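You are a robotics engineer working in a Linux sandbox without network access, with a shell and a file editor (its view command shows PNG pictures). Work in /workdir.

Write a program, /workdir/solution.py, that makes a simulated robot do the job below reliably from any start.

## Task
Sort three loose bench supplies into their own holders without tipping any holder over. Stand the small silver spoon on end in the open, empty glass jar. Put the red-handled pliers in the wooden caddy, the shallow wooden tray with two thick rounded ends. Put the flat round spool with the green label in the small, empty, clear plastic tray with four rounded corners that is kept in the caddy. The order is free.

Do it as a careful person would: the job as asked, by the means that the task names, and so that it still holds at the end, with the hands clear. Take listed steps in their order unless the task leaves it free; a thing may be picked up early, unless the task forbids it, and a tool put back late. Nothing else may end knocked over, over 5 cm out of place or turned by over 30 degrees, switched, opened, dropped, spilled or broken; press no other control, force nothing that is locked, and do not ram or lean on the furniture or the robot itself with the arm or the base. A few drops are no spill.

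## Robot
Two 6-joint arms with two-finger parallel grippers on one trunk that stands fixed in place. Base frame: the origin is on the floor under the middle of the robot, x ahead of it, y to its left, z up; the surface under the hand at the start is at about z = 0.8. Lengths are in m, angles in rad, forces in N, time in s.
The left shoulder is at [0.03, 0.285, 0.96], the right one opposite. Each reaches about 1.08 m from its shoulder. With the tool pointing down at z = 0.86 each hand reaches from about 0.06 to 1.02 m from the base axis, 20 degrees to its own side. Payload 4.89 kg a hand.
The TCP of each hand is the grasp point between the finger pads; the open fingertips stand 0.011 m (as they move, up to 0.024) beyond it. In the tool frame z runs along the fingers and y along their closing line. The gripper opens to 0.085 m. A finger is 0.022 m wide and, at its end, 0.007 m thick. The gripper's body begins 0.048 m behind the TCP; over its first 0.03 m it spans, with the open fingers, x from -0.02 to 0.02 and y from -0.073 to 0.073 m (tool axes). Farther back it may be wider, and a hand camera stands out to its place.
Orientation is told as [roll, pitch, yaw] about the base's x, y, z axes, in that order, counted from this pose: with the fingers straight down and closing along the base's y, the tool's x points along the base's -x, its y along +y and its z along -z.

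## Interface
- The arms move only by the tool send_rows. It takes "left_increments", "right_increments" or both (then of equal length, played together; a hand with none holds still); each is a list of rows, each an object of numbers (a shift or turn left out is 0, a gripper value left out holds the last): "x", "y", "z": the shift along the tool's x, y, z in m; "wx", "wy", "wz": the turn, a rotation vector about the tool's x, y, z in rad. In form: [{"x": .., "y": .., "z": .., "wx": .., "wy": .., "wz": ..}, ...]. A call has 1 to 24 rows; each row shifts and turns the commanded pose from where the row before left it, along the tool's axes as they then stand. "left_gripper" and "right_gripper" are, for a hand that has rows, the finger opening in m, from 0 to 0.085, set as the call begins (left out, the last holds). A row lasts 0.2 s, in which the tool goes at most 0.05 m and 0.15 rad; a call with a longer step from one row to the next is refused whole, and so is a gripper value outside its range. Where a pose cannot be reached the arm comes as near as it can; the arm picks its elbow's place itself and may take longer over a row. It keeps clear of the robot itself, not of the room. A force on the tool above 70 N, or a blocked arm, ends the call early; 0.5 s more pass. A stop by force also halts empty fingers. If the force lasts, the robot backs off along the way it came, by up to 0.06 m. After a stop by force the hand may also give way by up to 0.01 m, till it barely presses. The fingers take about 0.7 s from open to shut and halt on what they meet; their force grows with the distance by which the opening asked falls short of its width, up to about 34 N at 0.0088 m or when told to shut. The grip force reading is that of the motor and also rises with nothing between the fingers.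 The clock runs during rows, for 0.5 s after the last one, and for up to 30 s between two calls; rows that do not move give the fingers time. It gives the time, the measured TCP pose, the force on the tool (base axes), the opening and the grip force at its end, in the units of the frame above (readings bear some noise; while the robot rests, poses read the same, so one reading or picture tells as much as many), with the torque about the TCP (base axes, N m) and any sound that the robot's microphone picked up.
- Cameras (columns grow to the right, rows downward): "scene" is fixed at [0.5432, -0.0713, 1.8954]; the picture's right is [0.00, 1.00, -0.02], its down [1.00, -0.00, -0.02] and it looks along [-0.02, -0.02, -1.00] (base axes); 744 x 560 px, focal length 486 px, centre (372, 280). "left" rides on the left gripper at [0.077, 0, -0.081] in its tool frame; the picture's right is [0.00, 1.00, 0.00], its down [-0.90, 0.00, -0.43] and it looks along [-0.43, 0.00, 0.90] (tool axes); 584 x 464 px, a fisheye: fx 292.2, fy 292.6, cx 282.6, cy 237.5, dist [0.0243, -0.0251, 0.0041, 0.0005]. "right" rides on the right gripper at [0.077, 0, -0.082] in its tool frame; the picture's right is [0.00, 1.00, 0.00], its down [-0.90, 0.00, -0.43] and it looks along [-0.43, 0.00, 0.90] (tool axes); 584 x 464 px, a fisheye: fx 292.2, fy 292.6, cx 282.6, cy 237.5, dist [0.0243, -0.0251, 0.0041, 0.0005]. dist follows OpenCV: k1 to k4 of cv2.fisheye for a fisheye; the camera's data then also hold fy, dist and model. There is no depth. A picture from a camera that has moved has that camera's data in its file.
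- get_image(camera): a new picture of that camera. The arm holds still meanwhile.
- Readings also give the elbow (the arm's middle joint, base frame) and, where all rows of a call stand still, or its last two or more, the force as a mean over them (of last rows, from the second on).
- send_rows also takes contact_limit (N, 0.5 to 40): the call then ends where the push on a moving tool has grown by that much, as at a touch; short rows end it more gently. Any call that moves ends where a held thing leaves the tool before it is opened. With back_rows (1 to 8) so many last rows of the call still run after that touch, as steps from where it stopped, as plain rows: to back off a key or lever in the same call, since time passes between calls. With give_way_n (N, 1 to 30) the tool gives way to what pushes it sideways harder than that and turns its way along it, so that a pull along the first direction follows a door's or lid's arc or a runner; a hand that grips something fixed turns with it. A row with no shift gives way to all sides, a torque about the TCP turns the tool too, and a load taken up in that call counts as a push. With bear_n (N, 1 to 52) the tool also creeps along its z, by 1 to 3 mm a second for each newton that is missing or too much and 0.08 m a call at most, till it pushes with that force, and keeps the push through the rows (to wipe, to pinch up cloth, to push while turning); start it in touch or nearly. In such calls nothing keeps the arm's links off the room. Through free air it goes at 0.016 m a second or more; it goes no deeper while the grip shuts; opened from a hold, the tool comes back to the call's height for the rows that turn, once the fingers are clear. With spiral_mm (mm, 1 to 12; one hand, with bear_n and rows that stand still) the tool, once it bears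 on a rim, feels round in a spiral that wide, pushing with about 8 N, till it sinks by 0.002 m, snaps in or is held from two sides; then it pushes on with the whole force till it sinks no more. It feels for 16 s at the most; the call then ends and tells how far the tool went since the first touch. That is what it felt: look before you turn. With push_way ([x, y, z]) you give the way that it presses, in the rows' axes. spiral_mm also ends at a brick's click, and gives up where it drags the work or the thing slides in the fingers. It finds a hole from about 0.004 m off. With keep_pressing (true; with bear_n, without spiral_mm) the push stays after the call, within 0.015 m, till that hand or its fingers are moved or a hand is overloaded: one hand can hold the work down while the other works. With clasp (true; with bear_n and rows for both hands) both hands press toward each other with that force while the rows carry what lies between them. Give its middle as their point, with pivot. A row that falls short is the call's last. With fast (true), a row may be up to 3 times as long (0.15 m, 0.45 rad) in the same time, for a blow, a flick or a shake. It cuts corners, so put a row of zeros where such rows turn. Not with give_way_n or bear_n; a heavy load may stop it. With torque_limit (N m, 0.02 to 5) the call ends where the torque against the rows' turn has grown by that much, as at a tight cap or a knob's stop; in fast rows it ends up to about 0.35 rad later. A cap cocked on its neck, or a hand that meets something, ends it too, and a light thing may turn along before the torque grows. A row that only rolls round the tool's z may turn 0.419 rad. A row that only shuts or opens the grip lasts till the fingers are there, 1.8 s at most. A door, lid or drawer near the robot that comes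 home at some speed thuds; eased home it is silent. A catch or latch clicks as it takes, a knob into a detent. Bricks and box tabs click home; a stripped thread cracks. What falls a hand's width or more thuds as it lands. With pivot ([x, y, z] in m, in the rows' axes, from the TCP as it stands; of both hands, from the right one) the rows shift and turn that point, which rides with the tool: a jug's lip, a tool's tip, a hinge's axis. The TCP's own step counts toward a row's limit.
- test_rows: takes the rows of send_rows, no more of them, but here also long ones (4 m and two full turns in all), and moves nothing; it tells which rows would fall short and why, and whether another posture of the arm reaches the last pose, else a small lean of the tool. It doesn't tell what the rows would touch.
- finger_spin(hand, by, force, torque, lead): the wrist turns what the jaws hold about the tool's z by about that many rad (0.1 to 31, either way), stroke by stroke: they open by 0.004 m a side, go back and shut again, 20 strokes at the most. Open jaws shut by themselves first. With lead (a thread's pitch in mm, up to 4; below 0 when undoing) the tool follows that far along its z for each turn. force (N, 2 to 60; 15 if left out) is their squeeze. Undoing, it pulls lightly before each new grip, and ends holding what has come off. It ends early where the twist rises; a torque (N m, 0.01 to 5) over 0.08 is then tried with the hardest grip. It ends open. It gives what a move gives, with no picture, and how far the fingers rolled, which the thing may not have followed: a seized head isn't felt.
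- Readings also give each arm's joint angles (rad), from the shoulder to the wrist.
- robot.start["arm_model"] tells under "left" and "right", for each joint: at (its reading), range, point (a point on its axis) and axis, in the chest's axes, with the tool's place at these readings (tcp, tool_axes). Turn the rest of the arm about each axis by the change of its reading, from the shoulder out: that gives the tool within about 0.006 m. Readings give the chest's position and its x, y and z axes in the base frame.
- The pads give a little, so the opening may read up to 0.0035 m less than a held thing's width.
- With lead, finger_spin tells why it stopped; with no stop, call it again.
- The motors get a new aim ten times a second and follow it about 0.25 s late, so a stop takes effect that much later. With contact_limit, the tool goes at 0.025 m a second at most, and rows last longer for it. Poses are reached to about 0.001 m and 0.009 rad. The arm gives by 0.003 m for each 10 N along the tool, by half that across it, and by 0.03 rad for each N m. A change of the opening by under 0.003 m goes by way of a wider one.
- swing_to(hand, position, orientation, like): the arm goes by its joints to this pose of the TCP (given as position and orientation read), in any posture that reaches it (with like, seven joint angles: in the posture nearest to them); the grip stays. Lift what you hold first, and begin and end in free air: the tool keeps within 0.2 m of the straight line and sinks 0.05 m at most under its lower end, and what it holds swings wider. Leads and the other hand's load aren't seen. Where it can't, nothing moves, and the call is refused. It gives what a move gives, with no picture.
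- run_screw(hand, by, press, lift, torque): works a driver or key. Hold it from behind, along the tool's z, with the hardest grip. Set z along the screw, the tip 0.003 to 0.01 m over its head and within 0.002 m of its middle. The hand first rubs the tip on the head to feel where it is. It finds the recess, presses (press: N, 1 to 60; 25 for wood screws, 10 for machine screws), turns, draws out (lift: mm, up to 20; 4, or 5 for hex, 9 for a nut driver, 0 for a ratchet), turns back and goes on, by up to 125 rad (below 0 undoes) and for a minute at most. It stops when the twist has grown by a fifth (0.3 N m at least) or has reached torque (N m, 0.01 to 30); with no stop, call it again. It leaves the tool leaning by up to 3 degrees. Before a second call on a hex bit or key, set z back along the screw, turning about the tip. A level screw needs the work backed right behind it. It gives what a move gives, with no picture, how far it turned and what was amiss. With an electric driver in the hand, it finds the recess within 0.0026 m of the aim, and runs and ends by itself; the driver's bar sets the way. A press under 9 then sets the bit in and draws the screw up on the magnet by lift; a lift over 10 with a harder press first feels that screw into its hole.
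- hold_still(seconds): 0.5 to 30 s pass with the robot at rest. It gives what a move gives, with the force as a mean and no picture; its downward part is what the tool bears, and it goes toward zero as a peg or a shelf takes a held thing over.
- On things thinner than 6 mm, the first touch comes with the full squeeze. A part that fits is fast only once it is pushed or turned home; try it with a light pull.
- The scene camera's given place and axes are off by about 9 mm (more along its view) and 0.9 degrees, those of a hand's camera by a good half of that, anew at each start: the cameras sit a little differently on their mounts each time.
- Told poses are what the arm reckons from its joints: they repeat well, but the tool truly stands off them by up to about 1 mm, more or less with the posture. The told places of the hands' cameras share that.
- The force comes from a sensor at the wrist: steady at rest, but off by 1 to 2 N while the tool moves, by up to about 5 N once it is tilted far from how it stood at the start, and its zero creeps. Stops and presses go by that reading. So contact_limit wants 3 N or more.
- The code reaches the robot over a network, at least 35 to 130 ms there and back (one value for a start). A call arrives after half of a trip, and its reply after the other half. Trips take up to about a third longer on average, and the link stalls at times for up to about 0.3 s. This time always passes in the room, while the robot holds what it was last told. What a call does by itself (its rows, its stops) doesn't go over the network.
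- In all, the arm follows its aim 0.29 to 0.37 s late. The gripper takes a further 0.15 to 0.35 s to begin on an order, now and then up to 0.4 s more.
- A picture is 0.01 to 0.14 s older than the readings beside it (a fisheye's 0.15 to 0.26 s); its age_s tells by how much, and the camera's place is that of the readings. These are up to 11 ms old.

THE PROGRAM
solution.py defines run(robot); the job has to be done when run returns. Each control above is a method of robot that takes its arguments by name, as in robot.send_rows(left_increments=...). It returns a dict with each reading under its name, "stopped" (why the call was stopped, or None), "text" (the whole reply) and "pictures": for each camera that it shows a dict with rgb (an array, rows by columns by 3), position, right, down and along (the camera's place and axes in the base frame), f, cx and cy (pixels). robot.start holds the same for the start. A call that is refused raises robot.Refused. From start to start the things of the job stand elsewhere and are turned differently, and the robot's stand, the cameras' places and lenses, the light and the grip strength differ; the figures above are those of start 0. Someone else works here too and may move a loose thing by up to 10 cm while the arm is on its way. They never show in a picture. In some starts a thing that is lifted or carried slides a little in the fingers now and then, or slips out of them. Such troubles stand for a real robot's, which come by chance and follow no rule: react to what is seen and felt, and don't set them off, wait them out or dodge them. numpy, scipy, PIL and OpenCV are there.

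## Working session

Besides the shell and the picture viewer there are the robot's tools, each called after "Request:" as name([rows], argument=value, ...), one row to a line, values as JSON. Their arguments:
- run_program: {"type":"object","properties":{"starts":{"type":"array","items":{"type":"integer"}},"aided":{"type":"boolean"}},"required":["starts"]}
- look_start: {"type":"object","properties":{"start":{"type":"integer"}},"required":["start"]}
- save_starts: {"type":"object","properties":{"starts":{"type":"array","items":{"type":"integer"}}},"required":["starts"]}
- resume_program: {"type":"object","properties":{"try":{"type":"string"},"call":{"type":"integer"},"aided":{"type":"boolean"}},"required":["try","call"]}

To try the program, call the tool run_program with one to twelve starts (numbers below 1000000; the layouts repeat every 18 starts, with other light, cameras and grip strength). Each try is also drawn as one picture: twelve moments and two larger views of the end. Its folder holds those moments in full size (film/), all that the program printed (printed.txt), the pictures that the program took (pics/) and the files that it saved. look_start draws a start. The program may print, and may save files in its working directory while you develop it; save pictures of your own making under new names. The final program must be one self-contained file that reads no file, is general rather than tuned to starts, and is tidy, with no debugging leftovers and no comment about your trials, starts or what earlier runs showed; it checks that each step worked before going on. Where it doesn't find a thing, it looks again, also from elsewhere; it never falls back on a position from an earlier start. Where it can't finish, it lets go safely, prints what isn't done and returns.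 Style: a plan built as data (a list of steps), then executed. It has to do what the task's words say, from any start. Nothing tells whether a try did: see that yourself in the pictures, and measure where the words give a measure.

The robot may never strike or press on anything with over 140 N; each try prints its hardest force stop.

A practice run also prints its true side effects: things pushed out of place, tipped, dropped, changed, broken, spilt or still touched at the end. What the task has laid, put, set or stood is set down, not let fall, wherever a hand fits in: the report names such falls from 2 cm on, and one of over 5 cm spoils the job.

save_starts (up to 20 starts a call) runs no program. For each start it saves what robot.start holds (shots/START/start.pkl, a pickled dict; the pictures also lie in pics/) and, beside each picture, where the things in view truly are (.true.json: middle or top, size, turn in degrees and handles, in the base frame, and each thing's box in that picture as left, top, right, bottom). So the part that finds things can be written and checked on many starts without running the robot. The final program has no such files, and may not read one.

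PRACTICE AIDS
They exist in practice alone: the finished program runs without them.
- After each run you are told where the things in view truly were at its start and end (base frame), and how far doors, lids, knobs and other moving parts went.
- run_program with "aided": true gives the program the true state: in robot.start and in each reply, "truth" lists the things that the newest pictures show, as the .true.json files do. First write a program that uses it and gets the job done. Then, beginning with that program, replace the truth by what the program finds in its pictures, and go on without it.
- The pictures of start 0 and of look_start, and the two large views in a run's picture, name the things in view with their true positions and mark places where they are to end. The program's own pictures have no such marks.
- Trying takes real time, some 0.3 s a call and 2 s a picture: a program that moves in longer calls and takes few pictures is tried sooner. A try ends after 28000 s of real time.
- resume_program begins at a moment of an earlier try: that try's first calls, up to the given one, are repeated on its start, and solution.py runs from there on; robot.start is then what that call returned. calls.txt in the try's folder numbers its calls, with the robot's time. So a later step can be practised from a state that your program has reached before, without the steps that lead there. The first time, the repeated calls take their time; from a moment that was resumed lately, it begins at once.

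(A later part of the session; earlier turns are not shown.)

```bash
cd /workdir; cat src/50_fit.py src/60_things.py; cat build.sh lg.sh; cat /tmp/g.py
```

```text
# ---------------------------------------------------------------- finding a shape in pictures
# A cue tests three colours in a row (a, b, c; logarithms) at many places of a thing.

def soft(value, scale):
    return value / (abs(value) + scale)


def dot(a, b):
    return np.einsum("...i,...i->...", a, b)


def blend(colours, *weights):
    return colours @ np.float32(weights)


def edge(a, b, c):
    return soft(np.sqrt(dot(a - c, a - c)), 0.3)


def stripe(a, b, c):
    return soft(np.sqrt(np.maximum(dot(b - a, b - c), 0)), 0.2)


def faint_stripe(a, b, c):
    return soft(np.sqrt(np.maximum(dot(b - a, b - c), 0)), 0.06)


def busy(a, b, c):
    return soft(dot(a + c - 2 * b, a + c - 2 * b), 0.022)


def other_hue(a, b, c):
    return soft(dot(a - c, a - c) - blend(a - c, 1, 1, 1) ** 2 / 3, 0.04)


def light(a, b, c):
    return soft(np.maximum(np.minimum(blend(b - a, 1, 1, 1), blend(b - c, 1, 1, 1)), 0), 0.4)


def redder(a, b, c):
    return soft(blend(a - c, 1, -1, 0), 0.4)


def greener(a, b, c):
    return soft(blend(a - c, -0.7, 1, -0.3), 0.1)


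def tinted(a, b, c):
    tint = blend(a - c, -0.5, 1, -0.5) / 0.03
    return 1.4 * tint / (1 + tint * tint)


def yellower(a, b, c):
    return soft(blend(a - c, 0.5, 0.5, -1), 0.3)


Cue = collections.namedtuple("Cue", "test reach points normals weight")


def trace(path, count):
    """Evenly spread points on a path, and the normals to its right."""
    path = np.array(path, float)
    run = np.r_[0, np.cumsum(np.linalg.norm(np.diff(path, axis=0), axis=1))]
    ahead, behind = (np.stack([np.interp((np.arange(count) + 0.5 + side) / count * run[-1], run, column)
                               for column in path.T], 1) for side in (0.02, -0.02))
    return (ahead + behind) / 2, unit(np.cross(ahead - behind, UP))


def cue(test, reach, path, count, weight=1.0):
    """A test across a path (in mm) that has the inside to its left."""
    points, normals = trace(path, count)
    return [Cue(test, reach / 1000, points / 1000, normals, weight)]


def crossed(test, reach, path, count, weight=1.0, along=-1.0):
    """A test across a path and along it; a line answers only across, clutter both ways."""
    across, = cue(test, reach, path, count, weight)
    return [across, across._replace(normals=np.cross(UP, across.normals), weight=along * weight)]


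def circle(radius, z):
    return [radius * heading(angle) + z * UP for angle in np.linspace(0, 2 * np.pi, 113)]


def mirrored(path):
    return [(x, -y, z) for x, y, z in reversed(path)]


def rate(cues, views, poses):
    """How well the views bear out each of the poses, from 0 to about 1."""
    probes = np.vstack([c.points + side * c.reach * c.normals for c in cues for side in (-1, 0, 1)])
    points = (probes @ poses[:, :3, :3].transpose(0, 2, 1) + poses[:, None, :3, 3]).astype(np.float32)
    ends = np.cumsum([len(c.points) for c in cues for _ in range(3)])[:-1]
    total, seen = np.zeros((2, len(cues), len(poses)))
    for view in views:
        colours, clear = (np.split(part, ends, 1) for part in view.sample(points, view.logs))
        for k, c in enumerate(cues):
            visible = clear[3 * k] & clear[3 * k + 2]
            total[k] += (c.test(*colours[3 * k:3 * k + 3]) * visible).mean(1)
            seen[k] += visible.mean(1)
    weights = np.array([c.weight for c in cues])
    return weights @ (total / np.maximum(seen, 0.6)) / weights[weights > 0].sum()


def fit(cues, views, pose, spread, rounds=12, loyalty=0.002):
    """The best pose near a given one, and its rating; spread is in its own axes, as shifts and turns."""
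    def varied(steps):
        changes = np.tile(np.eye(4), (len(steps), 1, 1))
        changes[:, :3, :3], changes[:, :3, 3] = turn(steps[:, 3:] * spread[3:]), steps[:, :3] * spread[:3]
        return pose @ changes

    spread, random = np.array(spread), np.random.default_rng(0)
    middle, scatter = np.zeros(6), np.eye(6)
    for _ in range(rounds):
        steps = np.vstack([middle, random.multivariate_normal(middle, scatter, 40 * np.count_nonzero(spread))])
        merit = rate(cues, views, varied(steps)) - loyalty * dot(steps, steps)
        best = steps[np.argsort(-merit)[:len(steps) // 10]]
        scatter = 0.75 * np.cov(best.T) + 0.2 * scatter
        middle = best.mean(0)
    found = varied(middle[None])
    return found[0], rate(cues, views, found)[0]


def scan(cues, views, grid, z, angles, count):
    """The most promising level poses all over a grid."""
    def moved(image, offset):
        return np.roll(image, -np.round(offset[:2] / grid.cell).astype(int), (0, 1))

    directions = [heading(angle) for angle in np.arange(16) * np.pi / 8]
    answers = {}
    for test, reach, level in {(c.test, c.reach, round(c.points[:, 2].mean(), 3)) for c in cues}:
        total, seen = np.zeros((16, *grid.shape), np.float32), np.full(grid.shape, 1e-3, np.float32)
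        for view in views:
            points = grid.at(z + level).astype(np.float32)
            colours, clear = view.sample(points, view.logs)
            weight = ndimage.minimum_filter(clear, 2 * int(reach / grid.cell) + 3) * view.worth(points)
            for k, direction in enumerate(directions[:8]):
                a, c = moved(colours, -reach * direction), moved(colours, reach * direction)
                total[k] += weight * test(a, colours, c)
                total[k + 8] += weight * test(c, colours, a)
            seen += weight
        answers[test, reach, level] = total / seen
    best, best_angle = np.full(grid.shape, -1.0, np.float32), np.zeros(grid.shape)
    for angle in angles:
        score, turned = np.zeros(grid.shape, np.float32), turn(UP * angle)
        for c in cues:
            maps = answers[c.test, c.reach, round(c.points[:, 2].mean(), 3)]
            ways = np.argmax(c.normals @ turned.T @ np.transpose(directions), 1)
            score += c.weight / len(ways) * sum(moved(maps[k], turned @ p) for k, p in zip(ways, c.points))
        best_angle[score > best] = angle
        best = np.maximum(best, score)
    peaks = np.argwhere(best == ndimage.maximum_filter(best, int(0.03 / grid.cell)))
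    peaks = sorted(map(tuple, peaks), key=lambda peak: -best[peak])[:count]
    scan.last = best, [round(float(best[p]), 2) for p in peaks]  #DEV
    return [frame([*grid.xy[peak], z], turn(UP * best_angle[peak])) for peak in peaks]

# ---------------------------------------------------------------- the things (lengths in mm)
# A thing's frame lies in the surface that it rests on; x runs toward the bowl or the jaws.

@dataclasses.dataclass(eq=False, repr=False)
class Thing:
    name: str
    rough: list         # cues that answer from some way off
    fine: list
    least: float        # the rating from which it counts as found
    prisms: list        # its body, as outlines with heights
    turns: np.ndarray   # the headings to try
    cell: float = 0.002
    rest: float = BENCH

    def body(self):
        """Points all over its top."""
        clouds = []
        for outline, height in self.prisms:
            corners = np.int32(np.round(outline))[:, :2]
            low = corners.min(0)
            area = cv2.fillPoly(np.zeros(corners.max(0) - low + 1, np.uint8), [(corners - low)[:, ::-1]], 1)
            clouds.append(np.c_[low + np.argwhere(area), np.full(area.sum(), height)])
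        return np.vstack(clouds) / 1000

    def outline(self):
        """Points round its top and its bottom."""
        return np.vstack([trace([*outline, outline[0]], 90)[0] * [1, 1, 0] + z * UP
                          for outline, height in self.prisms for z in (0, height)]) / 1000


def rounded_box(x, y, radius, z):
    corners = [np.array([sx * (x - radius), sy * (y - radius), 0]) for sx, sy in ((1, 1), (-1, 1), (-1, -1), (1, -1))]
    path = [corner + p for k, corner in enumerate(corners) for p in circle(radius, z)[28 * k:28 * k + 29]]
    return path + path[:1]


def box(x0, x1, y0, y1, z=0):
    return [(x0, y0, z), (x1, y0, z), (x1, y1, z), (x0, y1, z)]


def both(path):
    return path, mirrored(path)


BOWL = [(47.5 + 23.5 * np.cos(a), 14.2 * np.sin(a) * (1 - 0.08 * np.cos(a)), 10.5) for a in np.linspace(-2.8, 2.8, 40)]
STEM = [(-67, 0, 2), (-45, 0, 3), (0, 0, 11), (19, 0, 13)]
GRIP = [(-82, 14.5, 9), (-45, 14.5, 9), (-20, 12.5, 9), (0, 9.5, 9), (10, 7, 9), (17, 7.5, 9), (18, 19, 9),
        (10, 22.5, 9), (-15, 24.7, 9), (-45, 26.5, 9), (-82, 25.5, 9), (-82, 14.5, 9)]
FLANK = [*GRIP[6:10], (-87, 26, 9)]
JAWS = [(30, -13, 8), (35, -12, 8), (70, -12, 8), (87, -6, 8), (87, 6, 8), (70, 12, 8), (35, 12, 8), (30, 13, 8)]
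HINGE = np.array([49, 0, 0])
HOLLOW = [(47.5 + 14 * np.cos(a), 7 * np.sin(a), 8) for a in np.linspace(0, 2 * np.pi, 20)]
HALO = [(-80, 0, 0), (-76, -14, 0), (10, -14, 0), (28, -24, 0), (60, -25, 0), (82, -10, 0), (82, 0, 0)]
NECK = [(-68, -4.2, 2), (-45, -4, 3), (0, -2.4, 11), (19, -2, 13)]

CADDY_CUES = [c for s in (1, -1) for c in
              cue(yellower, 5, [(185 * s, -110 * s, 30), (185 * s, 110 * s, 30)], 14)
              + cue(yellower, 4, [(115 * s, 115 * s, 35), (-115 * s, 115 * s, 35)], 14)
              + crossed(edge, 3, [(121 * s, -95 * s, 30), (121 * s, 95 * s, 30)], 14, 0.6)
              + crossed(edge, 2.5, [(115 * s, 105 * s, 35), (-115 * s, 105 * s, 35)], 14)]
CADDY_FLOOR, CADDY_INSIDE = BENCH + 0.005, np.array([0.121, 0.105])
JAR_FLOOR, JAR_HEIGHT = 0.004, 0.078
TRAY_HEIGHT = 0.013


def hinged(path, gape):
    """A path on the pliers when their handles stand so far apart."""
    return [HINGE + turn(UP * gape / 2 * np.sign(y * x)) @ [x, y, z] for x, y, z in np.array(path) - HINGE]


def pliers(gape):
    grips, jaws = both(hinged(GRIP, gape)), hinged(JAWS, gape)
    flanks = both(hinged(FLANK, gape))
    return Thing(
        "pliers",
        rough=[c for side in grips for c in cue(redder, 4, side, 24)] + crossed(edge, 3, jaws, 14),
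        fine=[c for side in grips for c in cue(redder, 2, side, 40)] + crossed(edge, 2, jaws, 30),
        least=0.3 if gape else 0.33, prisms=[(flanks[0] + flanks[1] + jaws, 17)], turns=rad(np.arange(0, 360, 5)))


SPOOL = Thing(
    "spool",
    rough=cue(greener, 6, circle(31, 12), 24) + cue(greener, 5, circle(9, 12)[::-1], 8, 0.4),
    fine=crossed(light, 3, circle(28.3, 12), 28, along=1) + cue(greener, 2, circle(32, 12), 28, 0.7),
    least=0.2, prisms=[(circle(32.5, 0), 12)], turns=np.zeros(1))
PLIERS = pliers(0)
GAPING = [pliers(gape) for gape in rad(np.arange(6, 31, 4))]
SPOON_RIM = (crossed(edge, 1.3, BOWL, 40, 2) + crossed(stripe, 5.5, STEM, 24, 0.4)
             + [c for side in both(NECK) for c in crossed(edge, 1.2, side, 16, 0.3)])
SPOON = Thing(
    "spoon",
    rough=crossed(edge, 2, BOWL, 24, 2) + crossed(stripe, 6, STEM, 16, 0.7)
    + crossed(busy, 3, HOLLOW, 8, 0.5, 1) + crossed(busy, 3, HALO + mirrored(HALO), 24, -0.6, 1),
    fine=SPOON_RIM + cue(other_hue, 8, BOWL, 16, -0.4)
    + crossed(busy, 3, HOLLOW, 16, 0.5, 1) + crossed(busy, 2.5, HALO + mirrored(HALO), 40, -0.6, 1),
    least=0.26, prisms=[(NECK + BOWL + mirrored(NECK), 13)], turns=rad(np.arange(0, 360, 5)), cell=0.0018)
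JAR = Thing(
    "jar",
    rough=crossed(faint_stripe, 3, circle(23.7, 62), 24)
    + cue(tinted, 3, circle(29.5, 6), 24, 0.5) + cue(tinted, 3, circle(29.5, 48), 24, 0.5),
    fine=crossed(faint_stripe, 2.5, circle(23.7, 62), 48)
    + cue(tinted, 2, circle(29.5, 6), 36, 0.5) + cue(tinted, 2, circle(29.5, 48), 36, 0.5),
    least=0.19, prisms=[(circle(31, 0), 60), (circle(25, 0) + circle(19, 0), 78)], turns=np.zeros(1), cell=0.0015)
TRAY = Thing(
    "tray",
    rough=crossed(light, 3, rounded_box(35.3, 34.3, 11, 13), 48),
    fine=crossed(light, 2, rounded_box(35.3, 34.3, 11, 13), 80),
    least=0.09, prisms=[(rounded_box(36.5, 35.5, 12, 0), 13)], turns=rad(np.arange(0, 180, 4)),
    cell=0.001, rest=CADDY_FLOOR)
CADDY = Thing(
    "caddy", rough=CADDY_CUES, fine=CADDY_CUES, least=0.3, turns=rad(np.arange(0, 180, 2)), cell=0.003,
    prisms=[(box(*side * np.array(extent)), top) for side in (1, -1) for *extent, top in
            ((-121, 121, 105, 115, 35), (121, 185, -120, 120, 45), (128, 178, -120, 120, 56))])
BOARD_CUES = (cue(yellower, 4, box(-130, 0, -15.5, 15.5, 140), 40) + cue(yellower, 6, [(0, -12, 140), (0, 12, 140)], 6, 0.5)
              + crossed(edge, 3, box(-130, 0, -15.5, 15.5, 140), 40) + crossed(edge, 3, [(0, -12, 140), (0, 12, 140)], 6, 0.5))
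BOARD = Thing("backboard", rough=BOARD_CUES, fine=BOARD_CUES, least=0.25, turns=rad(np.arange(70, 111, 2)), cell=0.003,
              prisms=[(box(-600, 2, -18, 18), 140)])
CLEANER_CUES = cue(redder, 5, circle(74, 118)[::-1], 48)
CLEANER = Thing("cleaner", rough=CLEANER_CUES, fine=CLEANER_CUES, least=0.14, turns=np.zeros(1), cell=0.003,
                prisms=[(circle(80, 0), 120)])


def nearest(views, position, count):
    """The views that show a place best."""
    around = position + np.array([circle(0.035, 0.01)[::14]])
    shares = [(view.sample(around)[1] * view.worth(around)).mean() for view in views]
    return [views[k] for k in np.argsort(shares)[::-1][:count] if shares[k] > 0 or max(shares) == 0]


def refine(thing, views, pose, spread, cues=None, loyalty=0.002):
    """The pose near a given one that fits best, and its rating; a round thing keeps its heading."""
    spread, start = np.array(spread), pose
    if len(thing.turns) == 1:
        spread[5] = 0
    if spread[:3].max() > 0.0025 and not cues:
        pose = fit(thing.rough, views, pose, spread, 5)[0]
        spread = np.minimum(spread, [0.002, 0.002, 0.003, 0.05, 0.05, 0.04])
    if thing is not SPOOL:
        return fit(cues or thing.fine, views, pose, spread, loyalty=loyalty)
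    pose = fit(thing.fine[-1:], views, pose, spread, 5)[0]
    spins = np.array([pose @ frame(0, turn(UP * angle)) for angle in np.arange(12) * np.pi / 168])
    pose, rating = fit(thing.fine, views, spins[rate(thing.fine, views, spins).argmax()], spread / 2 + [0, 0, 0, 0, 0, 0.02])
    return pose @ frame(0, turn(-UP * yaw(inv(start) @ pose))), rating


def settle(thing, views, pose, shift=0.002):
    """The same for a thing that lies level."""
    return refine(thing, nearest(views, pose[:3, 3], 4), pose, [shift, shift, 0, 0, 0, 0.04])


def propped(thing, views, pose):
    """The same for a thing that may lie on top of others."""
    pose = fit(thing.rough, views, shifted(pose, 0.012 * UP), [0.006, 0.006, 0.012, 0.25, 0.12, 0.06], 8)[0]
    return refine(thing, views, pose, [0.002, 0.002, 0.003, 0.08, 0.04, 0.03])


def candidates(thing, views, low, high):
    """Poses in a region that a thing may have, with their ratings."""
    poses = scan(thing.rough, views, Grid(low, high, thing.cell), thing.rest, thing.turns, 7 if thing is SPOON else 4)
    return [settle(thing, views, pose) for pose in poses]


def apart(thing, first, second):
    """How far any part of a thing lies from itself in two poses."""
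    return np.linalg.norm(apply(first - second, thing.outline), axis=1).max()
#!/bin/bash
cd /workdir; cat src/[0-9]*.py > sol_dev.py
#!/bin/bash
# condensed log: lg.sh RUN [pattern]
grep -v "^  look" runs/$1/log.txt | grep -v "^  move . [0-9]*  \[.*t [0-9.]*  *$" | grep -v "^  move .* touch .*t [0-9.]*  *$" | sed -e 's/ err \[\([^]]*\)\] \[[^]]*\]/ err [\1]/' -e 's/stopped in row \([0-9]*\) (right hand): the force on the tool changed.*/TOUCH/' -e 's/stopped in row \([0-9]*\) (right hand): the held thing left.*/LEFT row \1/' -e 's/  */ /g' -e "s/\[ /[/g" -e 's/ \]/]/g' -e 's/-0\. /0 /g' -e 's/\([0-9]\)\. /\1 /g' | grep -- "${2:-.}" | cut -c1-150
from w import *
import time
rng=np.random.default_rng(int(sys.argv[1])); bad=[]
runs=sorted(glob.glob('/workdir/runs/009_*')+glob.glob('/workdir/runs/011_*'))[int(sys.argv[1])::2]
for run in runs:
    run=run.split('/')[-1]; s=int(run.split('start')[1])
    P,R,L=runworld(run,s); out=[]
    for th in (SPOOL,PLIERS,SPOON):
        pl=Planner(L,R,P,th); bold=Planner(L,R[R[:,2]>0.818],P,th); n=f=0; p0=P[th]
        while n<40:
            p=shifted(p0,rng.uniform(0.04,0.1)*heading(rng.uniform(0,7)))@frame(0,turn(UP*rng.uniform(-.3,.3)))
            if pl.space.floor_clearance(apply(p,th.body[::3])).min()<0.002 or apply(inv(P[BOARD]),apply(p,th.outline))[:,1].max()>0.018: continue
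            n+=1
            if not any(bold.approach_cost(shifted(p@g.pose,r*UP),g.opening)<BLOCKED for r in (0,0.006) for g in GRASPS[th]):
                f+=1; bad.append((run,th.name,p))
        out.append(f'{th.name} {f}/{n}')
        if th is not SPOON: del P[th]
    print(run,' | '.join(out),flush=True)
pickle.dump(bad,open(f'/tmp/bad{sys.argv[1]}.pkl','wb'))
```

```bash
cd /workdir; ./build.sh && cp sol_dev.py solution.py && python -c "import solution"
```

```text
(no output)
```

Request:
run_program(starts=[36,37,38,39,40,41,42,43,44,45,47], aided=true)

```text
start 36: the program ran to its end; ended at 320 s after 186 calls; force stops 0; side effects: none; picture: runs/012_start36/film.png
truly, at the start (base frame, m): bead spoon middle [0.499, -0.236, 0.807], turned -15.0 degrees; empty bead jar middle [0.64, -0.203, 0.839], turned 142.0 degrees; pliers middle [0.879, -0.19, 0.808], turned 176.0 degrees; wooden caddy middle [0.521, 0.126, 0.828], turned 83.0 degrees; stretch cord spool middle [0.447, -0.14, 0.806], turned 78.0 degrees; clear spool tray middle [0.573, 0.038, 0.812], turned 83.0 degrees; cleaner lid middle [0.681, -0.35, 0.916], turned to -0.0 degrees (shut 0.0, open 100.0); ultrasonic cleaner middle [0.697, -0.35, 0.855], turned 90.0 degrees; ultrasonic cleaner plug middle [0.408, -0.3, 0.885], turned 90.0 degrees; beaded bangle middle [0.57, -0.51, 0.804], turned 90.0 degrees; cleaner start key middle [0.781, -0.35, 0.854], slid to -0.0 (shut 0.0, open 0.002); ultrasonic cleaner cord middle [0.496, -0.328, 0.811]; beaded bangle middle [0.66, -0.51, 0.804], turned 90.0 degrees; spool plug middle [0.489, 0.085, 0.811], turned 90.0 degrees; beading wire spool middle [0.541, 0.109, 0.812], turned 32.0 degrees; clear thread spool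 middle [0.497, 0.038, 0.81], turned 90.0 degrees
truly, at the end (base frame, m): bead spoon middle [0.648, -0.21, 0.865], turned 140.0 degrees; empty bead jar middle [0.64, -0.203, 0.839], turned 142.0 degrees; pliers middle [0.461, 0.153, 0.813], turned -118.0 degrees; wooden caddy middle [0.521, 0.126, 0.828], turned 83.0 degrees; stretch cord spool middle [0.572, 0.038, 0.812], turned -9.0 degrees; clear spool tray middle [0.573, 0.038, 0.812], turned 83.0 degrees; ultrasonic cleaner plug middle [0.408, -0.3, 0.885], turned 90.0 degrees; cleaner lid middle [0.681, -0.35, 0.916], turned to -0.0 degrees (shut 0.0, open 100.0); needle case cap middle [0.629, -0.038, 0.818], turned 83.0 degrees; ultrasonic cleaner cord middle [0.496, -0.328, 0.811]; clear thread spool middle [0.497, 0.038, 0.81], turned 90.0 degrees; ultrasonic cleaner middle [0.697, -0.35, 0.855], turned 90.0 degrees; spool plug middle [0.489, 0.085, 0.811], turned 90.0 degrees; beading wire spool middle [0.541, 0.109, 0.812], turned 32.0 degrees; UV resin lamp plug middle [0.408, 0.61, 0.885], turned 90.0 degrees; cleaner start key middle [0.781, -0.35, 0.854], slid to -0.0 (shut 0.0, open 0.002)
truly, parts that move: cleaner lid turns from 0 (shut) to 100 (open) degrees: -0 at the start, -0 to -0 on the way, -0 at the end; cleaner start key slides from 0 (shut) to 2 (open) mm: -0 at the start, -0 to -0 on the way, -0 at the end; felt polishing wheel turns from -3600 (shut) to 3600 (open) degrees: -3600 at the start, -3600 to -3600 on the way, -3600 at the end; tweezer leg turns from 0 (shut) to 2 (open) degrees: -0 at the start, -0 to -0 on the way, -0 at the end

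start 37: the program ran to its end; ended at 419 s after 234 calls; force stops 0; side effects: none; picture: runs/012_start37/film.png
truly, at the start (base frame, m): bead spoon middle [0.455, -0.198, 0.807], turned -13.0 degrees; empty bead jar middle [0.798, -0.191, 0.839], turned 20.0 degrees; pliers middle [0.924, -0.104, 0.808], turned 7.0 degrees; wooden caddy middle [0.571, 0.126, 0.828], turned 83.0 degrees; stretch cord spool middle [0.621, -0.159, 0.806], turned 177.0 degrees; clear spool tray middle [0.623, 0.038, 0.812], turned 83.0 degrees; ultrasonic cleaner plug middle [0.458, -0.3, 0.885], turned 90.0 degrees; tweezer leg middle [0.567, 0.217, 0.809], turned to -0.0 degrees (shut 0.0, open 2.0); beading wire spool middle [0.591, 0.109, 0.812], turned 32.0 degrees; steel tweezers middle [0.572, 0.218, 0.806], turned 16.0 degrees; spool plug middle [0.539, 0.085, 0.811], turned 90.0 degrees; bead reamer middle [0.616, 0.187, 0.81], turned 82.0 degrees; glue carton middle [0.651, 0.165, 0.818], turned 83.0 degrees; clear thread spool middle [0.547, 0.038, 0.81], turned 90.0 degrees; ultrasonic cleaner cord middle [0.546, -0.328, 0.811]; cleaner lid middle [0.731, -0.35, 0.916], turned to -0.0 degrees (shut 0.0, open 100.0)
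truly, at the end (base frame, m): bead spoon middle [0.808, -0.188, 0.865], turned -160.0 degrees; empty bead jar middle [0.798, -0.191, 0.839], turned 20.0 degrees; pliers middle [0.513, 0.152, 0.813], turned -107.0 degrees; wooden caddy middle [0.571, 0.126, 0.828], turned 83.0 degrees; stretch cord spool middle [0.622, 0.038, 0.812], turned 109.0 degrees; clear spool tray middle [0.623, 0.038, 0.812], turned 83.0 degrees; ultrasonic cleaner plug middle [0.458, -0.3, 0.885], turned 90.0 degrees; cleaner lid middle [0.731, -0.35, 0.916], turned to -0.0 degrees (shut 0.0, open 100.0); needle case cap middle [0.679, -0.038, 0.818], turned 83.0 degrees; ultrasonic cleaner cord middle [0.546, -0.328, 0.811]; clear thread spool middle [0.547, 0.038, 0.81], turned 90.0 degrees; spool plug middle [0.539, 0.085, 0.811], turned 90.0 degrees; ultrasonic cleaner middle [0.747, -0.35, 0.855], turned 90.0 degrees; UV resin lamp plug middle [0.458, 0.61, 0.885], turned 90.0 degrees; beading wire spool middle [0.591, 0.109, 0.812], turned 32.0 degrees; cleaner start key middle [0.831, -0.35, 0.854], slid to -0.0 (shut 0.0, open 0.002)
truly, parts that move: tweezer leg turns from 0 (shut) to 2 (open) degrees: -0 at the start, -0 to 0.2 on the way, 0.2 at the end; cleaner lid turns from 0 (shut) to 100 (open) degrees: -0 at the start, -0 to -0 on the way, -0 at the end; cleaner start key slides from 0 (shut) to 2 (open) mm: -0 at the start, -0 to -0 on the way, -0 at the end
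put the pliers in the caddy: the pliers slipped out of the fingers
stand the spoon in the jar: the spoon slipped out of the fingers

start 38: the program ran to its end; ended at 448 s after 276 calls; force stops 0; side effects: none; picture: runs/012_start38/film.png
truly, at the start (base frame, m): bead spoon middle [0.288, -0.143, 0.807], turned 116.0 degrees; empty bead jar middle [0.471, -0.133, 0.839], turned -52.0 degrees; pliers middle [0.802, -0.052, 0.808], turned 8.0 degrees; wooden caddy middle [0.371, 0.176, 0.828], turned 83.0 degrees; stretch cord spool middle [0.581, -0.124, 0.806], turned -77.0 degrees; clear spool tray middle [0.423, 0.088, 0.812], turned 83.0 degrees; cleaner lid middle [0.531, -0.3, 0.916], turned to -0.0 degrees (shut 0.0, open 100.0); ultrasonic cleaner middle [0.547, -0.3, 0.855], turned 90.0 degrees; cleaner start key middle [0.631, -0.3, 0.854], slid to -0.0 (shut 0.0, open 0.002); ultrasonic cleaner plug middle [0.258, -0.25, 0.885], turned 90.0 degrees; glue carton middle [0.451, 0.215, 0.818], turned 83.0 degrees; marked zip packet middle [0.544, 0.281, 0.817], turned 136.0 degrees; leaf charm middle [0.572, 0.204, 0.812], turned 94.0 degrees; tangle of chain middle [0.57, 0.191, 0.807], turned 90.0 degrees; tangle of findings middle [0.569, 0.229, 0.807], turned 90.0 degrees; teardrop blank middle [0.608, 0.165, 0.812], turned 28.0 degrees
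truly, at the end (base frame, m): bead spoon middle [0.48, -0.138, 0.865], turned 153.0 degrees; empty bead jar middle [0.471, -0.133, 0.839], turned -52.0 degrees; pliers middle [0.311, 0.197, 0.813], turned -92.0 degrees; wooden caddy middle [0.37, 0.175, 0.828], turned 83.0 degrees; stretch cord spool middle [0.421, 0.087, 0.812], turned -152.0 degrees; clear spool tray middle [0.422, 0.087, 0.812], turned 83.0 degrees; cleaner lid middle [0.531, -0.3, 0.916], turned to -0.0 degrees (shut 0.0, open 100.0); cleaner start key middle [0.631, -0.3, 0.854], slid to -0.0 (shut 0.0, open 0.002); ultrasonic cleaner middle [0.547, -0.3, 0.855], turned 90.0 degrees; needle case cap middle [0.478, 0.011, 0.818], turned 83.0 degrees; ultrasonic cleaner plug middle [0.258, -0.25, 0.885], turned 90.0 degrees; silver cuff middle [0.778, -0.235, 0.816], turned 0.0 degrees; ultrasonic cleaner cord middle [0.346, -0.278, 0.811]; long packet of beads middle [0.699, 0.051, 0.803], turned 90.0 degrees; repair tray middle [0.8, -0.3, 0.807], turned 90.0 degrees; water jug middle [0.68, -0.48, 0.872], turned -180.0 degrees
truly, parts that move: cleaner lid turns from 0 (shut) to 100 (open) degrees: -0 at the start, -0 to -0 on the way, -0 at the end; cleaner start key slides from 0 (shut) to 2 (open) mm: -0 at the start, -0 to -0 on the way, -0 at the end; UV lamp start key slides from 0 (shut) to 2 (open) mm: -0 at the start, -0 to -0 on the way, -0 at the end; tweezer leg turns from 0 (shut) to 2 (open) degrees: -0 at the start, -0 to 0.4 on the way, -0 at the end
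put the pliers in the caddy: no pliers between the fingers

start 39: the program ran to its end; ended at 323 s after 184 calls; force stops 0; side effects: none; picture: runs/012_start39/film.png
truly, at the start (base frame, m): bead spoon middle [0.409, -0.054, 0.807], turned 176.0 degrees; empty bead jar middle [0.62, -0.121, 0.839], turned -15.0 degrees; pliers middle [0.92, -0.079, 0.808], turned 131.0 degrees; wooden caddy middle [0.521, 0.176, 0.828], turned 83.0 degrees; stretch cord spool middle [0.509, -0.159, 0.806], turned -53.0 degrees; clear spool tray middle [0.573, 0.088, 0.812], turned 83.0 degrees; cleaner lid middle [0.681, -0.3, 0.916], turned to -0.0 degrees (shut 0.0, open 100.0); ultrasonic cleaner plug middle [0.408, -0.25, 0.885], turned 90.0 degrees; ultrasonic cleaner middle [0.697, -0.3, 0.855], turned 90.0 degrees; ultrasonic cleaner cord middle [0.496, -0.278, 0.811]; cleaner start key middle [0.781, -0.3, 0.854], slid to -0.0 (shut 0.0, open 0.002); beading wire spool middle [0.541, 0.159, 0.812], turned 32.0 degrees; glue carton middle [0.601, 0.215, 0.818], turned 83.0 degrees; spool plug middle [0.489, 0.135, 0.811], turned 90.0 degrees; small glue bottle middle [0.601, 0.223, 0.815], turned 160.0 degrees; bead reamer middle [0.566, 0.237, 0.81], turned 82.0 degrees
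truly, at the end (base frame, m): bead spoon middle [0.633, -0.133, 0.871], turned 137.0 degrees; empty bead jar middle [0.62, -0.121, 0.839], turned -16.0 degrees; pliers middle [0.46, 0.2, 0.813], turned -97.0 degrees; wooden caddy middle [0.521, 0.176, 0.828], turned 83.0 degrees; stretch cord spool middle [0.573, 0.088, 0.812], turned 179.0 degrees; clear spool tray middle [0.573, 0.088, 0.812], turned 83.0 degrees; cleaner lid middle [0.681, -0.3, 0.916], turned to -0.0 degrees (shut 0.0, open 100.0); ultrasonic cleaner plug middle [0.408, -0.25, 0.885], turned 90.0 degrees; ultrasonic cleaner cord middle [0.496, -0.278, 0.811]; ultrasonic cleaner middle [0.697, -0.3, 0.855], turned 90.0 degrees; needle case cap middle [0.629, 0.012, 0.818], turned 83.0 degrees; cleaner start key middle [0.781, -0.3, 0.854], slid to -0.0 (shut 0.0, open 0.002); clear thread spool middle [0.497, 0.088, 0.81], turned 90.0 degrees; UV resin lamp plug middle [0.408, 0.66, 0.885], turned 90.0 degrees; spool plug middle [0.489, 0.135, 0.811], turned 90.0 degrees; beading wire spool middle [0.541, 0.159, 0.812], turned 32.0 degrees
truly, parts that move: cleaner lid turns from 0 (shut) to 100 (open) degrees: -0 at the start, -0 to -0 on the way, -0 at the end; cleaner start key slides from 0 (shut) to 2 (open) mm: -0 at the start, -0 to -0 on the way, -0 at the end; tweezer leg turns from 0 (shut) to 2 (open) degrees: -0 at the start, -0 to 0.8 on the way, -0 at the end

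start 40: the program ran to its end; ended at 315 s after 185 calls; force stops 0; side effects: none; picture: runs/012_start40/film.png
truly, at the start (base frame, m): bead spoon middle [0.275, -0.148, 0.807], turned -42.0 degrees; empty bead jar middle [0.411, -0.181, 0.839], turned 0.0 degrees; pliers middle [0.754, -0.071, 0.808], turned -21.0 degrees; wooden caddy middle [0.371, 0.176, 0.828], turned 83.0 degrees; stretch cord spool middle [0.453, -0.09, 0.806], turned -138.0 degrees; clear spool tray middle [0.423, 0.088, 0.812], turned 83.0 degrees; cleaner lid middle [0.531, -0.3, 0.916], turned to -0.0 degrees (shut 0.0, open 100.0); ultrasonic cleaner middle [0.547, -0.3, 0.855], turned 90.0 degrees; cleaner start key middle [0.631, -0.3, 0.854], slid to -0.0 (shut 0.0, open 0.002); leaf charm middle [0.572, 0.204, 0.812], turned 94.0 degrees; teardrop blank middle [0.608, 0.165, 0.812], turned 28.0 degrees; tangle of chain middle [0.588, 0.168, 0.807], turned 90.0 degrees; tangle of chain middle [0.57, 0.191, 0.807], turned 90.0 degrees; tangle of findings middle [0.6, 0.185, 0.807], turned 90.0 degrees; glue carton middle [0.451, 0.215, 0.818], turned 83.0 degrees; tangle of findings middle [0.569, 0.229, 0.807], turned 90.0 degrees
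truly, at the end (base frame, m): bead spoon middle [0.42, -0.187, 0.865], turned 145.0 degrees; empty bead jar middle [0.411, -0.181, 0.839], turned 0.0 degrees; pliers middle [0.311, 0.204, 0.813], turned -96.0 degrees; wooden caddy middle [0.371, 0.176, 0.828], turned 83.0 degrees; stretch cord spool middle [0.424, 0.088, 0.812], turned -144.0 degrees; clear spool tray middle [0.423, 0.088, 0.812], turned 83.0 degrees; cleaner lid middle [0.531, -0.3, 0.916], turned to -0.0 degrees (shut 0.0, open 100.0); cleaner start key middle [0.631, -0.3, 0.854], slid to -0.0 (shut 0.0, open 0.002); ultrasonic cleaner middle [0.547, -0.3, 0.855], turned 90.0 degrees; needle case cap middle [0.479, 0.012, 0.818], turned 83.0 degrees; ultrasonic cleaner plug middle [0.258, -0.25, 0.885], turned 90.0 degrees; silver cuff middle [0.778, -0.235, 0.816], turned 0.0 degrees; ultrasonic cleaner cord middle [0.346, -0.278, 0.811]; long packet of beads middle [0.697, 0.039, 0.803], turned 93.0 degrees; repair tray middle [0.8, -0.3, 0.807], turned 90.0 degrees; water jug middle [0.68, -0.48, 0.872], turned -180.0 degrees
truly, parts that move: cleaner lid turns from 0 (shut) to 100 (open) degrees: -0 at the start, -0 to -0 on the way, -0 at the end; cleaner start key slides from 0 (shut) to 2 (open) mm: -0 at the start, -0 to -0 on the way, -0 at the end; felt polishing wheel turns from -3600 (shut) to 3600 (open) degrees: -3600 at the start, -3600 to -3600 on the way, -3600 at the end; UV lamp start key slides from 0 (shut) to 2 (open) mm: -0 at the start, -0 to -0 on the way, -0 at the end; tweezer leg turns from 0 (shut) to 2 (open) degrees: -0 at the start, -0 to 0.5 on the way, 0 at the end

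start 41: the program ran to its end; ended at 485 s after 312 calls; force stops 0; side effects: none; picture: runs/012_start41/film.png
truly, at the start (base frame, m): bead spoon middle [0.333, -0.116, 0.807], turned 117.0 degrees; empty bead jar middle [0.597, -0.101, 0.839], turned -67.0 degrees; pliers middle [0.922, -0.078, 0.808], turned 168.0 degrees; wooden caddy middle [0.421, 0.226, 0.828], turned 83.0 degrees; stretch cord spool middle [0.471, -0.026, 0.806], turned 112.0 degrees; clear spool tray middle [0.473, 0.138, 0.812], turned 83.0 degrees; cleaner lid middle [0.581, -0.25, 0.916], turned to -0.0 degrees (shut 0.0, open 100.0); ultrasonic cleaner middle [0.597, -0.25, 0.855], turned 90.0 degrees; square glass bead middle [0.654, 0.357, 0.826], turned 164.0 degrees; bead box lid middle [0.668, 0.388, 0.824], turned to 180.0 degrees (shut 0.0, open 180.0); cleaner start key middle [0.681, -0.25, 0.854], slid to -0.0 (shut 0.0, open 0.002); empty earring card middle [0.699, 0.346, 0.816], turned 89.0 degrees; marked zip packet middle [0.594, 0.331, 0.817], turned 136.0 degrees; ultrasonic cleaner plug middle [0.308, -0.2, 0.885], turned 90.0 degrees; knot of rings middle [0.726, 0.314, 0.817], turned 90.0 degrees; small bag of spacers middle [0.73, 0.345, 0.818], turned 0.0 degrees
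truly, at the end (base frame, m): bead spoon middle [0.614, -0.106, 0.872], turned 163.0 degrees; empty bead jar middle [0.597, -0.101, 0.839], turned -67.0 degrees; pliers middle [0.36, 0.246, 0.813], turned -96.0 degrees; wooden caddy middle [0.421, 0.226, 0.828], turned 83.0 degrees; stretch cord spool middle [0.472, 0.139, 0.812], turned 8.0 degrees; clear spool tray middle [0.473, 0.138, 0.812], turned 83.0 degrees; cleaner lid middle [0.581, -0.25, 0.916], turned to -0.0 degrees (shut 0.0, open 100.0); ultrasonic cleaner middle [0.597, -0.25, 0.855], turned 90.0 degrees; cleaner start key middle [0.681, -0.25, 0.854], slid to -0.0 (shut 0.0, open 0.002); ultrasonic cleaner plug middle [0.308, -0.2, 0.885], turned 90.0 degrees; ultrasonic cleaner cord middle [0.396, -0.228, 0.811]; needle case cap middle [0.529, 0.062, 0.818], turned 83.0 degrees; beaded bangle middle [0.56, -0.41, 0.804], turned 90.0 degrees; silver cuff middle [0.828, -0.185, 0.816], turned 0.0 degrees; beaded bangle middle [0.47, -0.41, 0.804], turned 90.0 degrees; water jug middle [0.73, -0.43, 0.872], turned -180.0 degrees
truly, parts that move: cleaner lid turns from 0 (shut) to 100 (open) degrees: -0 at the start, -0 to -0 on the way, -0 at the end; bead box lid turns from 0 (shut) to 180 (open) degrees: 180 at the start, 180 to 180 on the way, 180 at the end; cleaner start key slides from 0 (shut) to 2 (open) mm: -0 at the start, -0 to -0 on the way, -0 at the end; tweezer leg turns from 0 (shut) to 2 (open) degrees: -0 at the start, -0 to 0.3 on the way, -0 at the end
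put the spool in the clear tray: no spool between the fingers

start 42: the program ran to its end; ended at 355 s after 210 calls; force stops 0; side effects: none; picture: runs/012_start42/film.png
truly, at the start (base frame, m): bead spoon middle [0.48, -0.1, 0.807], turned 90.0 degrees; empty bead jar middle [0.646, -0.158, 0.839], turned 33.0 degrees; pliers middle [0.966, -0.103, 0.808], turned 146.0 degrees; wooden caddy middle [0.571, 0.176, 0.828], turned 83.0 degrees; stretch cord spool middle [0.554, -0.146, 0.806], turned -100.0 degrees; clear spool tray middle [0.623, 0.088, 0.812], turned 83.0 degrees; ultrasonic cleaner plug middle [0.458, -0.25, 0.885], turned 90.0 degrees; cleaner lid middle [0.731, -0.3, 0.916], turned to -0.0 degrees (shut 0.0, open 100.0); spool plug middle [0.539, 0.135, 0.811], turned 90.0 degrees; beading wire spool middle [0.591, 0.159, 0.812], turned 32.0 degrees; clear thread spool middle [0.547, 0.088, 0.81], turned 90.0 degrees; glue carton middle [0.651, 0.215, 0.818], turned 83.0 degrees; bead reamer middle [0.616, 0.237, 0.81], turned 82.0 degrees; tweezer leg middle [0.567, 0.267, 0.809], turned to -0.0 degrees (shut 0.0, open 2.0); steel tweezers middle [0.572, 0.268, 0.806], turned 16.0 degrees; needle case cap middle [0.679, 0.012, 0.818], turned 83.0 degrees
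truly, at the end (base frame, m): bead spoon middle [0.651, -0.167, 0.865], turned 120.0 degrees; empty bead jar middle [0.646, -0.158, 0.839], turned 33.0 degrees; pliers middle [0.509, 0.172, 0.813], turned -122.0 degrees; wooden caddy middle [0.571, 0.176, 0.828], turned 83.0 degrees; stretch cord spool middle [0.623, 0.088, 0.812], turned -109.0 degrees; clear spool tray middle [0.623, 0.088, 0.812], turned 83.0 degrees; ultrasonic cleaner plug middle [0.458, -0.25, 0.885], turned 90.0 degrees; cleaner lid middle [0.731, -0.3, 0.916], turned to -0.0 degrees (shut 0.0, open 100.0); ultrasonic cleaner cord middle [0.546, -0.278, 0.811]; needle case cap middle [0.679, 0.012, 0.818], turned 83.0 degrees; ultrasonic cleaner middle [0.747, -0.3, 0.855], turned 90.0 degrees; clear thread spool middle [0.547, 0.088, 0.81], turned 90.0 degrees; cleaner start key middle [0.831, -0.3, 0.854], slid to -0.0 (shut 0.0, open 0.002); spool plug middle [0.539, 0.135, 0.811], turned 90.0 degrees; UV resin lamp plug middle [0.458, 0.66, 0.885], turned 90.0 degrees; beading wire spool middle [0.591, 0.159, 0.812], turned 32.0 degrees
truly, parts that move: cleaner lid turns from 0 (shut) to 100 (open) degrees: -0 at the start, -0 to -0 on the way, -0 at the end; tweezer leg turns from 0 (shut) to 2 (open) degrees: -0 at the start, -0 to -0 on the way, -0 at the end; cleaner start key slides from 0 (shut) to 2 (open) mm: -0 at the start, -0 to -0 on the way, -0 at the end

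start 43: the program ran to its end; ended at 346 s after 200 calls; force stops 0; side effects: none; picture: runs/012_start43/film.png
truly, at the start (base frame, m): bead spoon middle [0.444, -0.172, 0.807], turned 162.0 degrees; empty bead jar middle [0.57, -0.136, 0.839], turned -161.0 degrees; pliers middle [0.964, -0.155, 0.808], turned 139.0 degrees; wooden caddy middle [0.521, 0.126, 0.828], turned 83.0 degrees; stretch cord spool middle [0.739, -0.186, 0.806], turned -40.0 degrees; clear spool tray middle [0.573, 0.038, 0.812], turned 83.0 degrees; ultrasonic cleaner plug middle [0.408, -0.3, 0.885], turned 90.0 degrees; cleaner lid middle [0.681, -0.35, 0.916], turned to -0.0 degrees (shut 0.0, open 100.0); glue carton middle [0.601, 0.165, 0.818], turned 83.0 degrees; tweezer leg middle [0.517, 0.217, 0.809], turned to -0.0 degrees (shut 0.0, open 2.0); bead reamer middle [0.566, 0.187, 0.81], turned 82.0 degrees; steel tweezers middle [0.522, 0.218, 0.806], turned 16.0 degrees; ultrasonic cleaner cord middle [0.496, -0.328, 0.811]; beading wire spool middle [0.541, 0.109, 0.812], turned 32.0 degrees; spool plug middle [0.489, 0.085, 0.811], turned 90.0 degrees; marked zip packet middle [0.694, 0.231, 0.817], turned 136.0 degrees
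truly, at the end (base frame, m): bead spoon middle [0.571, -0.126, 0.865], turned -100.0 degrees; empty bead jar middle [0.57, -0.136, 0.839], turned -161.0 degrees; pliers middle [0.487, 0.153, 0.813], turned 69.0 degrees; wooden caddy middle [0.521, 0.125, 0.828], turned 83.0 degrees; stretch cord spool middle [0.572, 0.039, 0.812], turned -105.0 degrees; clear spool tray middle [0.572, 0.037, 0.812], turned 83.0 degrees; ultrasonic cleaner plug middle [0.408, -0.3, 0.885], turned 90.0 degrees; cleaner lid middle [0.681, -0.35, 0.916], turned to -0.0 degrees (shut 0.0, open 100.0); needle case cap middle [0.628, -0.038, 0.818], turned 83.0 degrees; ultrasonic cleaner cord middle [0.496, -0.328, 0.811]; clear thread spool middle [0.496, 0.038, 0.81], turned 90.0 degrees; ultrasonic cleaner middle [0.697, -0.35, 0.855], turned 90.0 degrees; spool plug middle [0.489, 0.085, 0.811], turned 90.0 degrees; beading wire spool middle [0.541, 0.109, 0.812], turned 32.0 degrees; UV resin lamp plug middle [0.408, 0.61, 0.885], turned 90.0 degrees; cleaner start key middle [0.781, -0.35, 0.854], slid to -0.0 (shut 0.0, open 0.002)
truly, parts that move: cleaner lid turns from 0 (shut) to 100 (open) degrees: -0 at the start, -0 to -0 on the way, -0 at the end; tweezer leg turns from 0 (shut) to 2 (open) degrees: -0 at the start, -0 to 0.3 on the way, 0.3 at the end; cleaner start key slides from 0 (shut) to 2 (open) mm: -0 at the start, -0 to -0 on the way, -0 at the end
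stand the spoon in the jar: no spoon between the fingers

start 44: the program ran to its end; ended at 391 s after 222 calls; force stops 0; side effects: none; picture: runs/012_start44/film.png
truly, at the start (base frame, m): bead spoon middle [0.499, -0.239, 0.807], turned 87.0 degrees; empty bead jar middle [0.788, -0.228, 0.839], turned 0.0 degrees; pliers middle [0.876, -0.135, 0.808], turned 174.0 degrees; wooden caddy middle [0.571, 0.076, 0.828], turned 83.0 degrees; stretch cord spool middle [0.603, -0.217, 0.806], turned -20.0 degrees; clear spool tray middle [0.623, -0.012, 0.812], turned 83.0 degrees; ultrasonic cleaner plug middle [0.458, -0.35, 0.885], turned 90.0 degrees; cleaner lid middle [0.731, -0.4, 0.916], turned to -0.0 degrees (shut 0.0, open 100.0); beading wire spool middle [0.591, 0.059, 0.812], turned 32.0 degrees; ultrasonic cleaner cord middle [0.546, -0.378, 0.811]; tweezer leg middle [0.567, 0.167, 0.809], turned to -0.0 degrees (shut 0.0, open 2.0); spool plug middle [0.539, 0.035, 0.811], turned 90.0 degrees; bead reamer middle [0.616, 0.137, 0.81], turned 82.0 degrees; glue carton middle [0.651, 0.115, 0.818], turned 83.0 degrees; steel tweezers middle [0.572, 0.169, 0.806], turned 16.0 degrees; small glue bottle middle [0.651, 0.123, 0.815], turned 160.0 degrees
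truly, at the end (base frame, m): bead spoon middle [0.798, -0.232, 0.865], turned 161.0 degrees; empty bead jar middle [0.788, -0.228, 0.839], turned 0.0 degrees; pliers middle [0.51, 0.101, 0.813], turned -95.0 degrees; wooden caddy middle [0.571, 0.074, 0.828], turned 83.0 degrees; stretch cord spool middle [0.622, -0.012, 0.812], turned -170.0 degrees; clear spool tray middle [0.623, -0.013, 0.812], turned 83.0 degrees; ultrasonic cleaner plug middle [0.458, -0.35, 0.885], turned 90.0 degrees; clear thread spool middle [0.547, -0.013, 0.81], turned 90.0 degrees; spool plug middle [0.539, 0.034, 0.811], turned 90.0 degrees; beading wire spool middle [0.591, 0.058, 0.812], turned 32.0 degrees; cleaner lid middle [0.731, -0.4, 0.916], turned to -0.0 degrees (shut 0.0, open 100.0); ultrasonic cleaner cord middle [0.546, -0.378, 0.811]; UV resin lamp plug middle [0.458, 0.56, 0.885], turned 90.0 degrees; glue carton middle [0.651, 0.114, 0.818], turned 82.0 degrees; bead reamer middle [0.617, 0.136, 0.81], turned 82.0 degrees; ultrasonic cleaner middle [0.747, -0.4, 0.855], turned 90.0 degrees
truly, parts that move: cleaner lid turns from 0 (shut) to 100 (open) degrees: -0 at the start, -0 to -0 on the way, -0 at the end; tweezer leg turns from 0 (shut) to 2 (open) degrees: -0 at the start, -0 to 0.2 on the way, -0 at the end; cleaner start key slides from 0 (shut) to 2 (open) mm: -0 at the start, -0 to -0 on the way, -0 at the end; felt polishing wheel turns from -3600 (shut) to 3600 (open) degrees: -3600 at the start, -3600 to -3600 on the way, -3600 at the end
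put the pliers in the caddy: the fingers met something over the pliers

start 45: the program ran to its end; ended at 410 s after 232 calls; force stops 0; side effects: none; picture: runs/012_start45/film.png
truly, at the start (base frame, m): bead spoon middle [0.433, -0.107, 0.807], turned 98.0 degrees; empty bead jar middle [0.563, -0.197, 0.839], turned 51.0 degrees; pliers middle [0.835, -0.076, 0.808], turned -13.0 degrees; wooden caddy middle [0.571, 0.176, 0.828], turned 83.0 degrees; stretch cord spool middle [0.58, -0.1, 0.806], turned 90.0 degrees; clear spool tray middle [0.623, 0.088, 0.812], turned 83.0 degrees; cleaner lid middle [0.731, -0.3, 0.916], turned to -0.0 degrees (shut 0.0, open 100.0); ultrasonic cleaner plug middle [0.458, -0.25, 0.885], turned 90.0 degrees; ultrasonic cleaner middle [0.747, -0.3, 0.855], turned 90.0 degrees; ultrasonic cleaner cord middle [0.546, -0.278, 0.811]; cleaner start key middle [0.831, -0.3, 0.854], slid to -0.0 (shut 0.0, open 0.002); beaded bangle middle [0.62, -0.46, 0.804], turned 90.0 degrees; beaded bangle middle [0.71, -0.46, 0.804], turned 90.0 degrees; glue carton middle [0.651, 0.215, 0.818], turned 83.0 degrees; tweezer leg middle [0.567, 0.267, 0.809], turned to -0.0 degrees (shut 0.0, open 2.0); bead reamer middle [0.616, 0.237, 0.81], turned 82.0 degrees
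truly, at the end (base frame, m): bead spoon middle [0.576, -0.21, 0.872], turned 130.0 degrees; empty bead jar middle [0.563, -0.197, 0.839], turned 51.0 degrees; pliers middle [0.514, 0.209, 0.813], turned -98.0 degrees; wooden caddy middle [0.571, 0.176, 0.828], turned 83.0 degrees; stretch cord spool middle [0.623, 0.088, 0.812], turned 2.0 degrees; clear spool tray middle [0.623, 0.088, 0.812], turned 83.0 degrees; ultrasonic cleaner plug middle [0.458, -0.25, 0.885], turned 90.0 degrees; cleaner lid middle [0.731, -0.3, 0.916], turned to -0.0 degrees (shut 0.0, open 100.0); ultrasonic cleaner cord middle [0.546, -0.278, 0.811]; needle case cap middle [0.679, 0.012, 0.818], turned 83.0 degrees; ultrasonic cleaner middle [0.747, -0.3, 0.855], turned 90.0 degrees; clear thread spool middle [0.546, 0.089, 0.81], turned 90.0 degrees; cleaner start key middle [0.831, -0.3, 0.854], slid to -0.0 (shut 0.0, open 0.002); spool plug middle [0.539, 0.135, 0.811], turned 90.0 degrees; UV resin lamp plug middle [0.458, 0.66, 0.885], turned 90.0 degrees; beading wire spool middle [0.591, 0.159, 0.812], turned 32.0 degrees
truly, parts that move: cleaner lid turns from 0 (shut) to 100 (open) degrees: -0 at the start, -0 to -0 on the way, -0 at the end; cleaner start key slides from 0 (shut) to 2 (open) mm: -0 at the start, -0 to -0 on the way, -0 at the end; tweezer leg turns from 0 (shut) to 2 (open) degrees: -0 at the start, -0 to 0.6 on the way, 0.1 at the end; felt polishing wheel turns from -3600 (shut) to 3600 (open) degrees: -3600 at the start, -3600 to -3600 on the way, -3600 at the end

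start 47: the program ran to its end; ended at 386 s after 233 calls; force stops 0; side effects: none; picture: runs/012_start47/film.png
truly, at the start (base frame, m): bead spoon middle [0.482, -0.23, 0.807], turned -165.0 degrees; empty bead jar middle [0.661, -0.222, 0.839], turned -110.0 degrees; pliers middle [0.775, -0.145, 0.808], turned 79.0 degrees; wooden caddy middle [0.521, 0.126, 0.828], turned 83.0 degrees; stretch cord spool middle [0.439, -0.137, 0.806], turned 35.0 degrees; clear spool tray middle [0.573, 0.038, 0.812], turned 83.0 degrees; ultrasonic cleaner plug middle [0.408, -0.3, 0.885], turned 90.0 degrees; glue carton middle [0.601, 0.165, 0.818], turned 83.0 degrees; beading wire spool middle [0.541, 0.109, 0.812], turned 32.0 degrees; bead reamer middle [0.566, 0.187, 0.81], turned 82.0 degrees; tweezer leg middle [0.517, 0.217, 0.809], turned to -0.0 degrees (shut 0.0, open 2.0); spool plug middle [0.489, 0.085, 0.811], turned 90.0 degrees; steel tweezers middle [0.522, 0.218, 0.806], turned 16.0 degrees; cleaner lid middle [0.681, -0.35, 0.916], turned to -0.0 degrees (shut 0.0, open 100.0); clear thread spool middle [0.497, 0.038, 0.81], turned 90.0 degrees; marked zip packet middle [0.694, 0.231, 0.817], turned 136.0 degrees
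truly, at the end (base frame, m): bead spoon middle [0.661, -0.24, 0.872], turned 87.0 degrees; empty bead jar middle [0.661, -0.222, 0.839], turned -111.0 degrees; pliers middle [0.462, 0.152, 0.813], turned -96.0 degrees; wooden caddy middle [0.521, 0.126, 0.828], turned 83.0 degrees; stretch cord spool middle [0.572, 0.04, 0.812], turned -111.0 degrees; clear spool tray middle [0.573, 0.038, 0.812], turned 84.0 degrees; ultrasonic cleaner plug middle [0.408, -0.3, 0.885], turned 90.0 degrees; cleaner lid middle [0.681, -0.35, 0.916], turned to -0.0 degrees (shut 0.0, open 100.0); needle case cap middle [0.629, -0.038, 0.818], turned 83.0 degrees; ultrasonic cleaner cord middle [0.496, -0.328, 0.811]; clear thread spool middle [0.497, 0.038, 0.81], turned 90.0 degrees; ultrasonic cleaner middle [0.697, -0.35, 0.855], turned 90.0 degrees; spool plug middle [0.489, 0.085, 0.811], turned 90.0 degrees; beading wire spool middle [0.541, 0.109, 0.812], turned 32.0 degrees; UV resin lamp plug middle [0.408, 0.61, 0.885], turned 90.0 degrees; cleaner start key middle [0.781, -0.35, 0.854], slid to -0.0 (shut 0.0, open 0.002)
truly, parts that move: tweezer leg turns from 0 (shut) to 2 (open) degrees: -0 at the start, -0 to -0 on the way, 0 at the end; cleaner lid turns from 0 (shut) to 100 (open) degrees: -0 at the start, -0 to -0 on the way, -0 at the end; cleaner start key slides from 0 (shut) to 2 (open) mm: -0 at the start, -0 to -0 on the way, -0 at the end
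stand the spoon in the jar: the spoon slipped out of the fingers
stand the spoon in the jar: the spoon slipped out of the fingers
```

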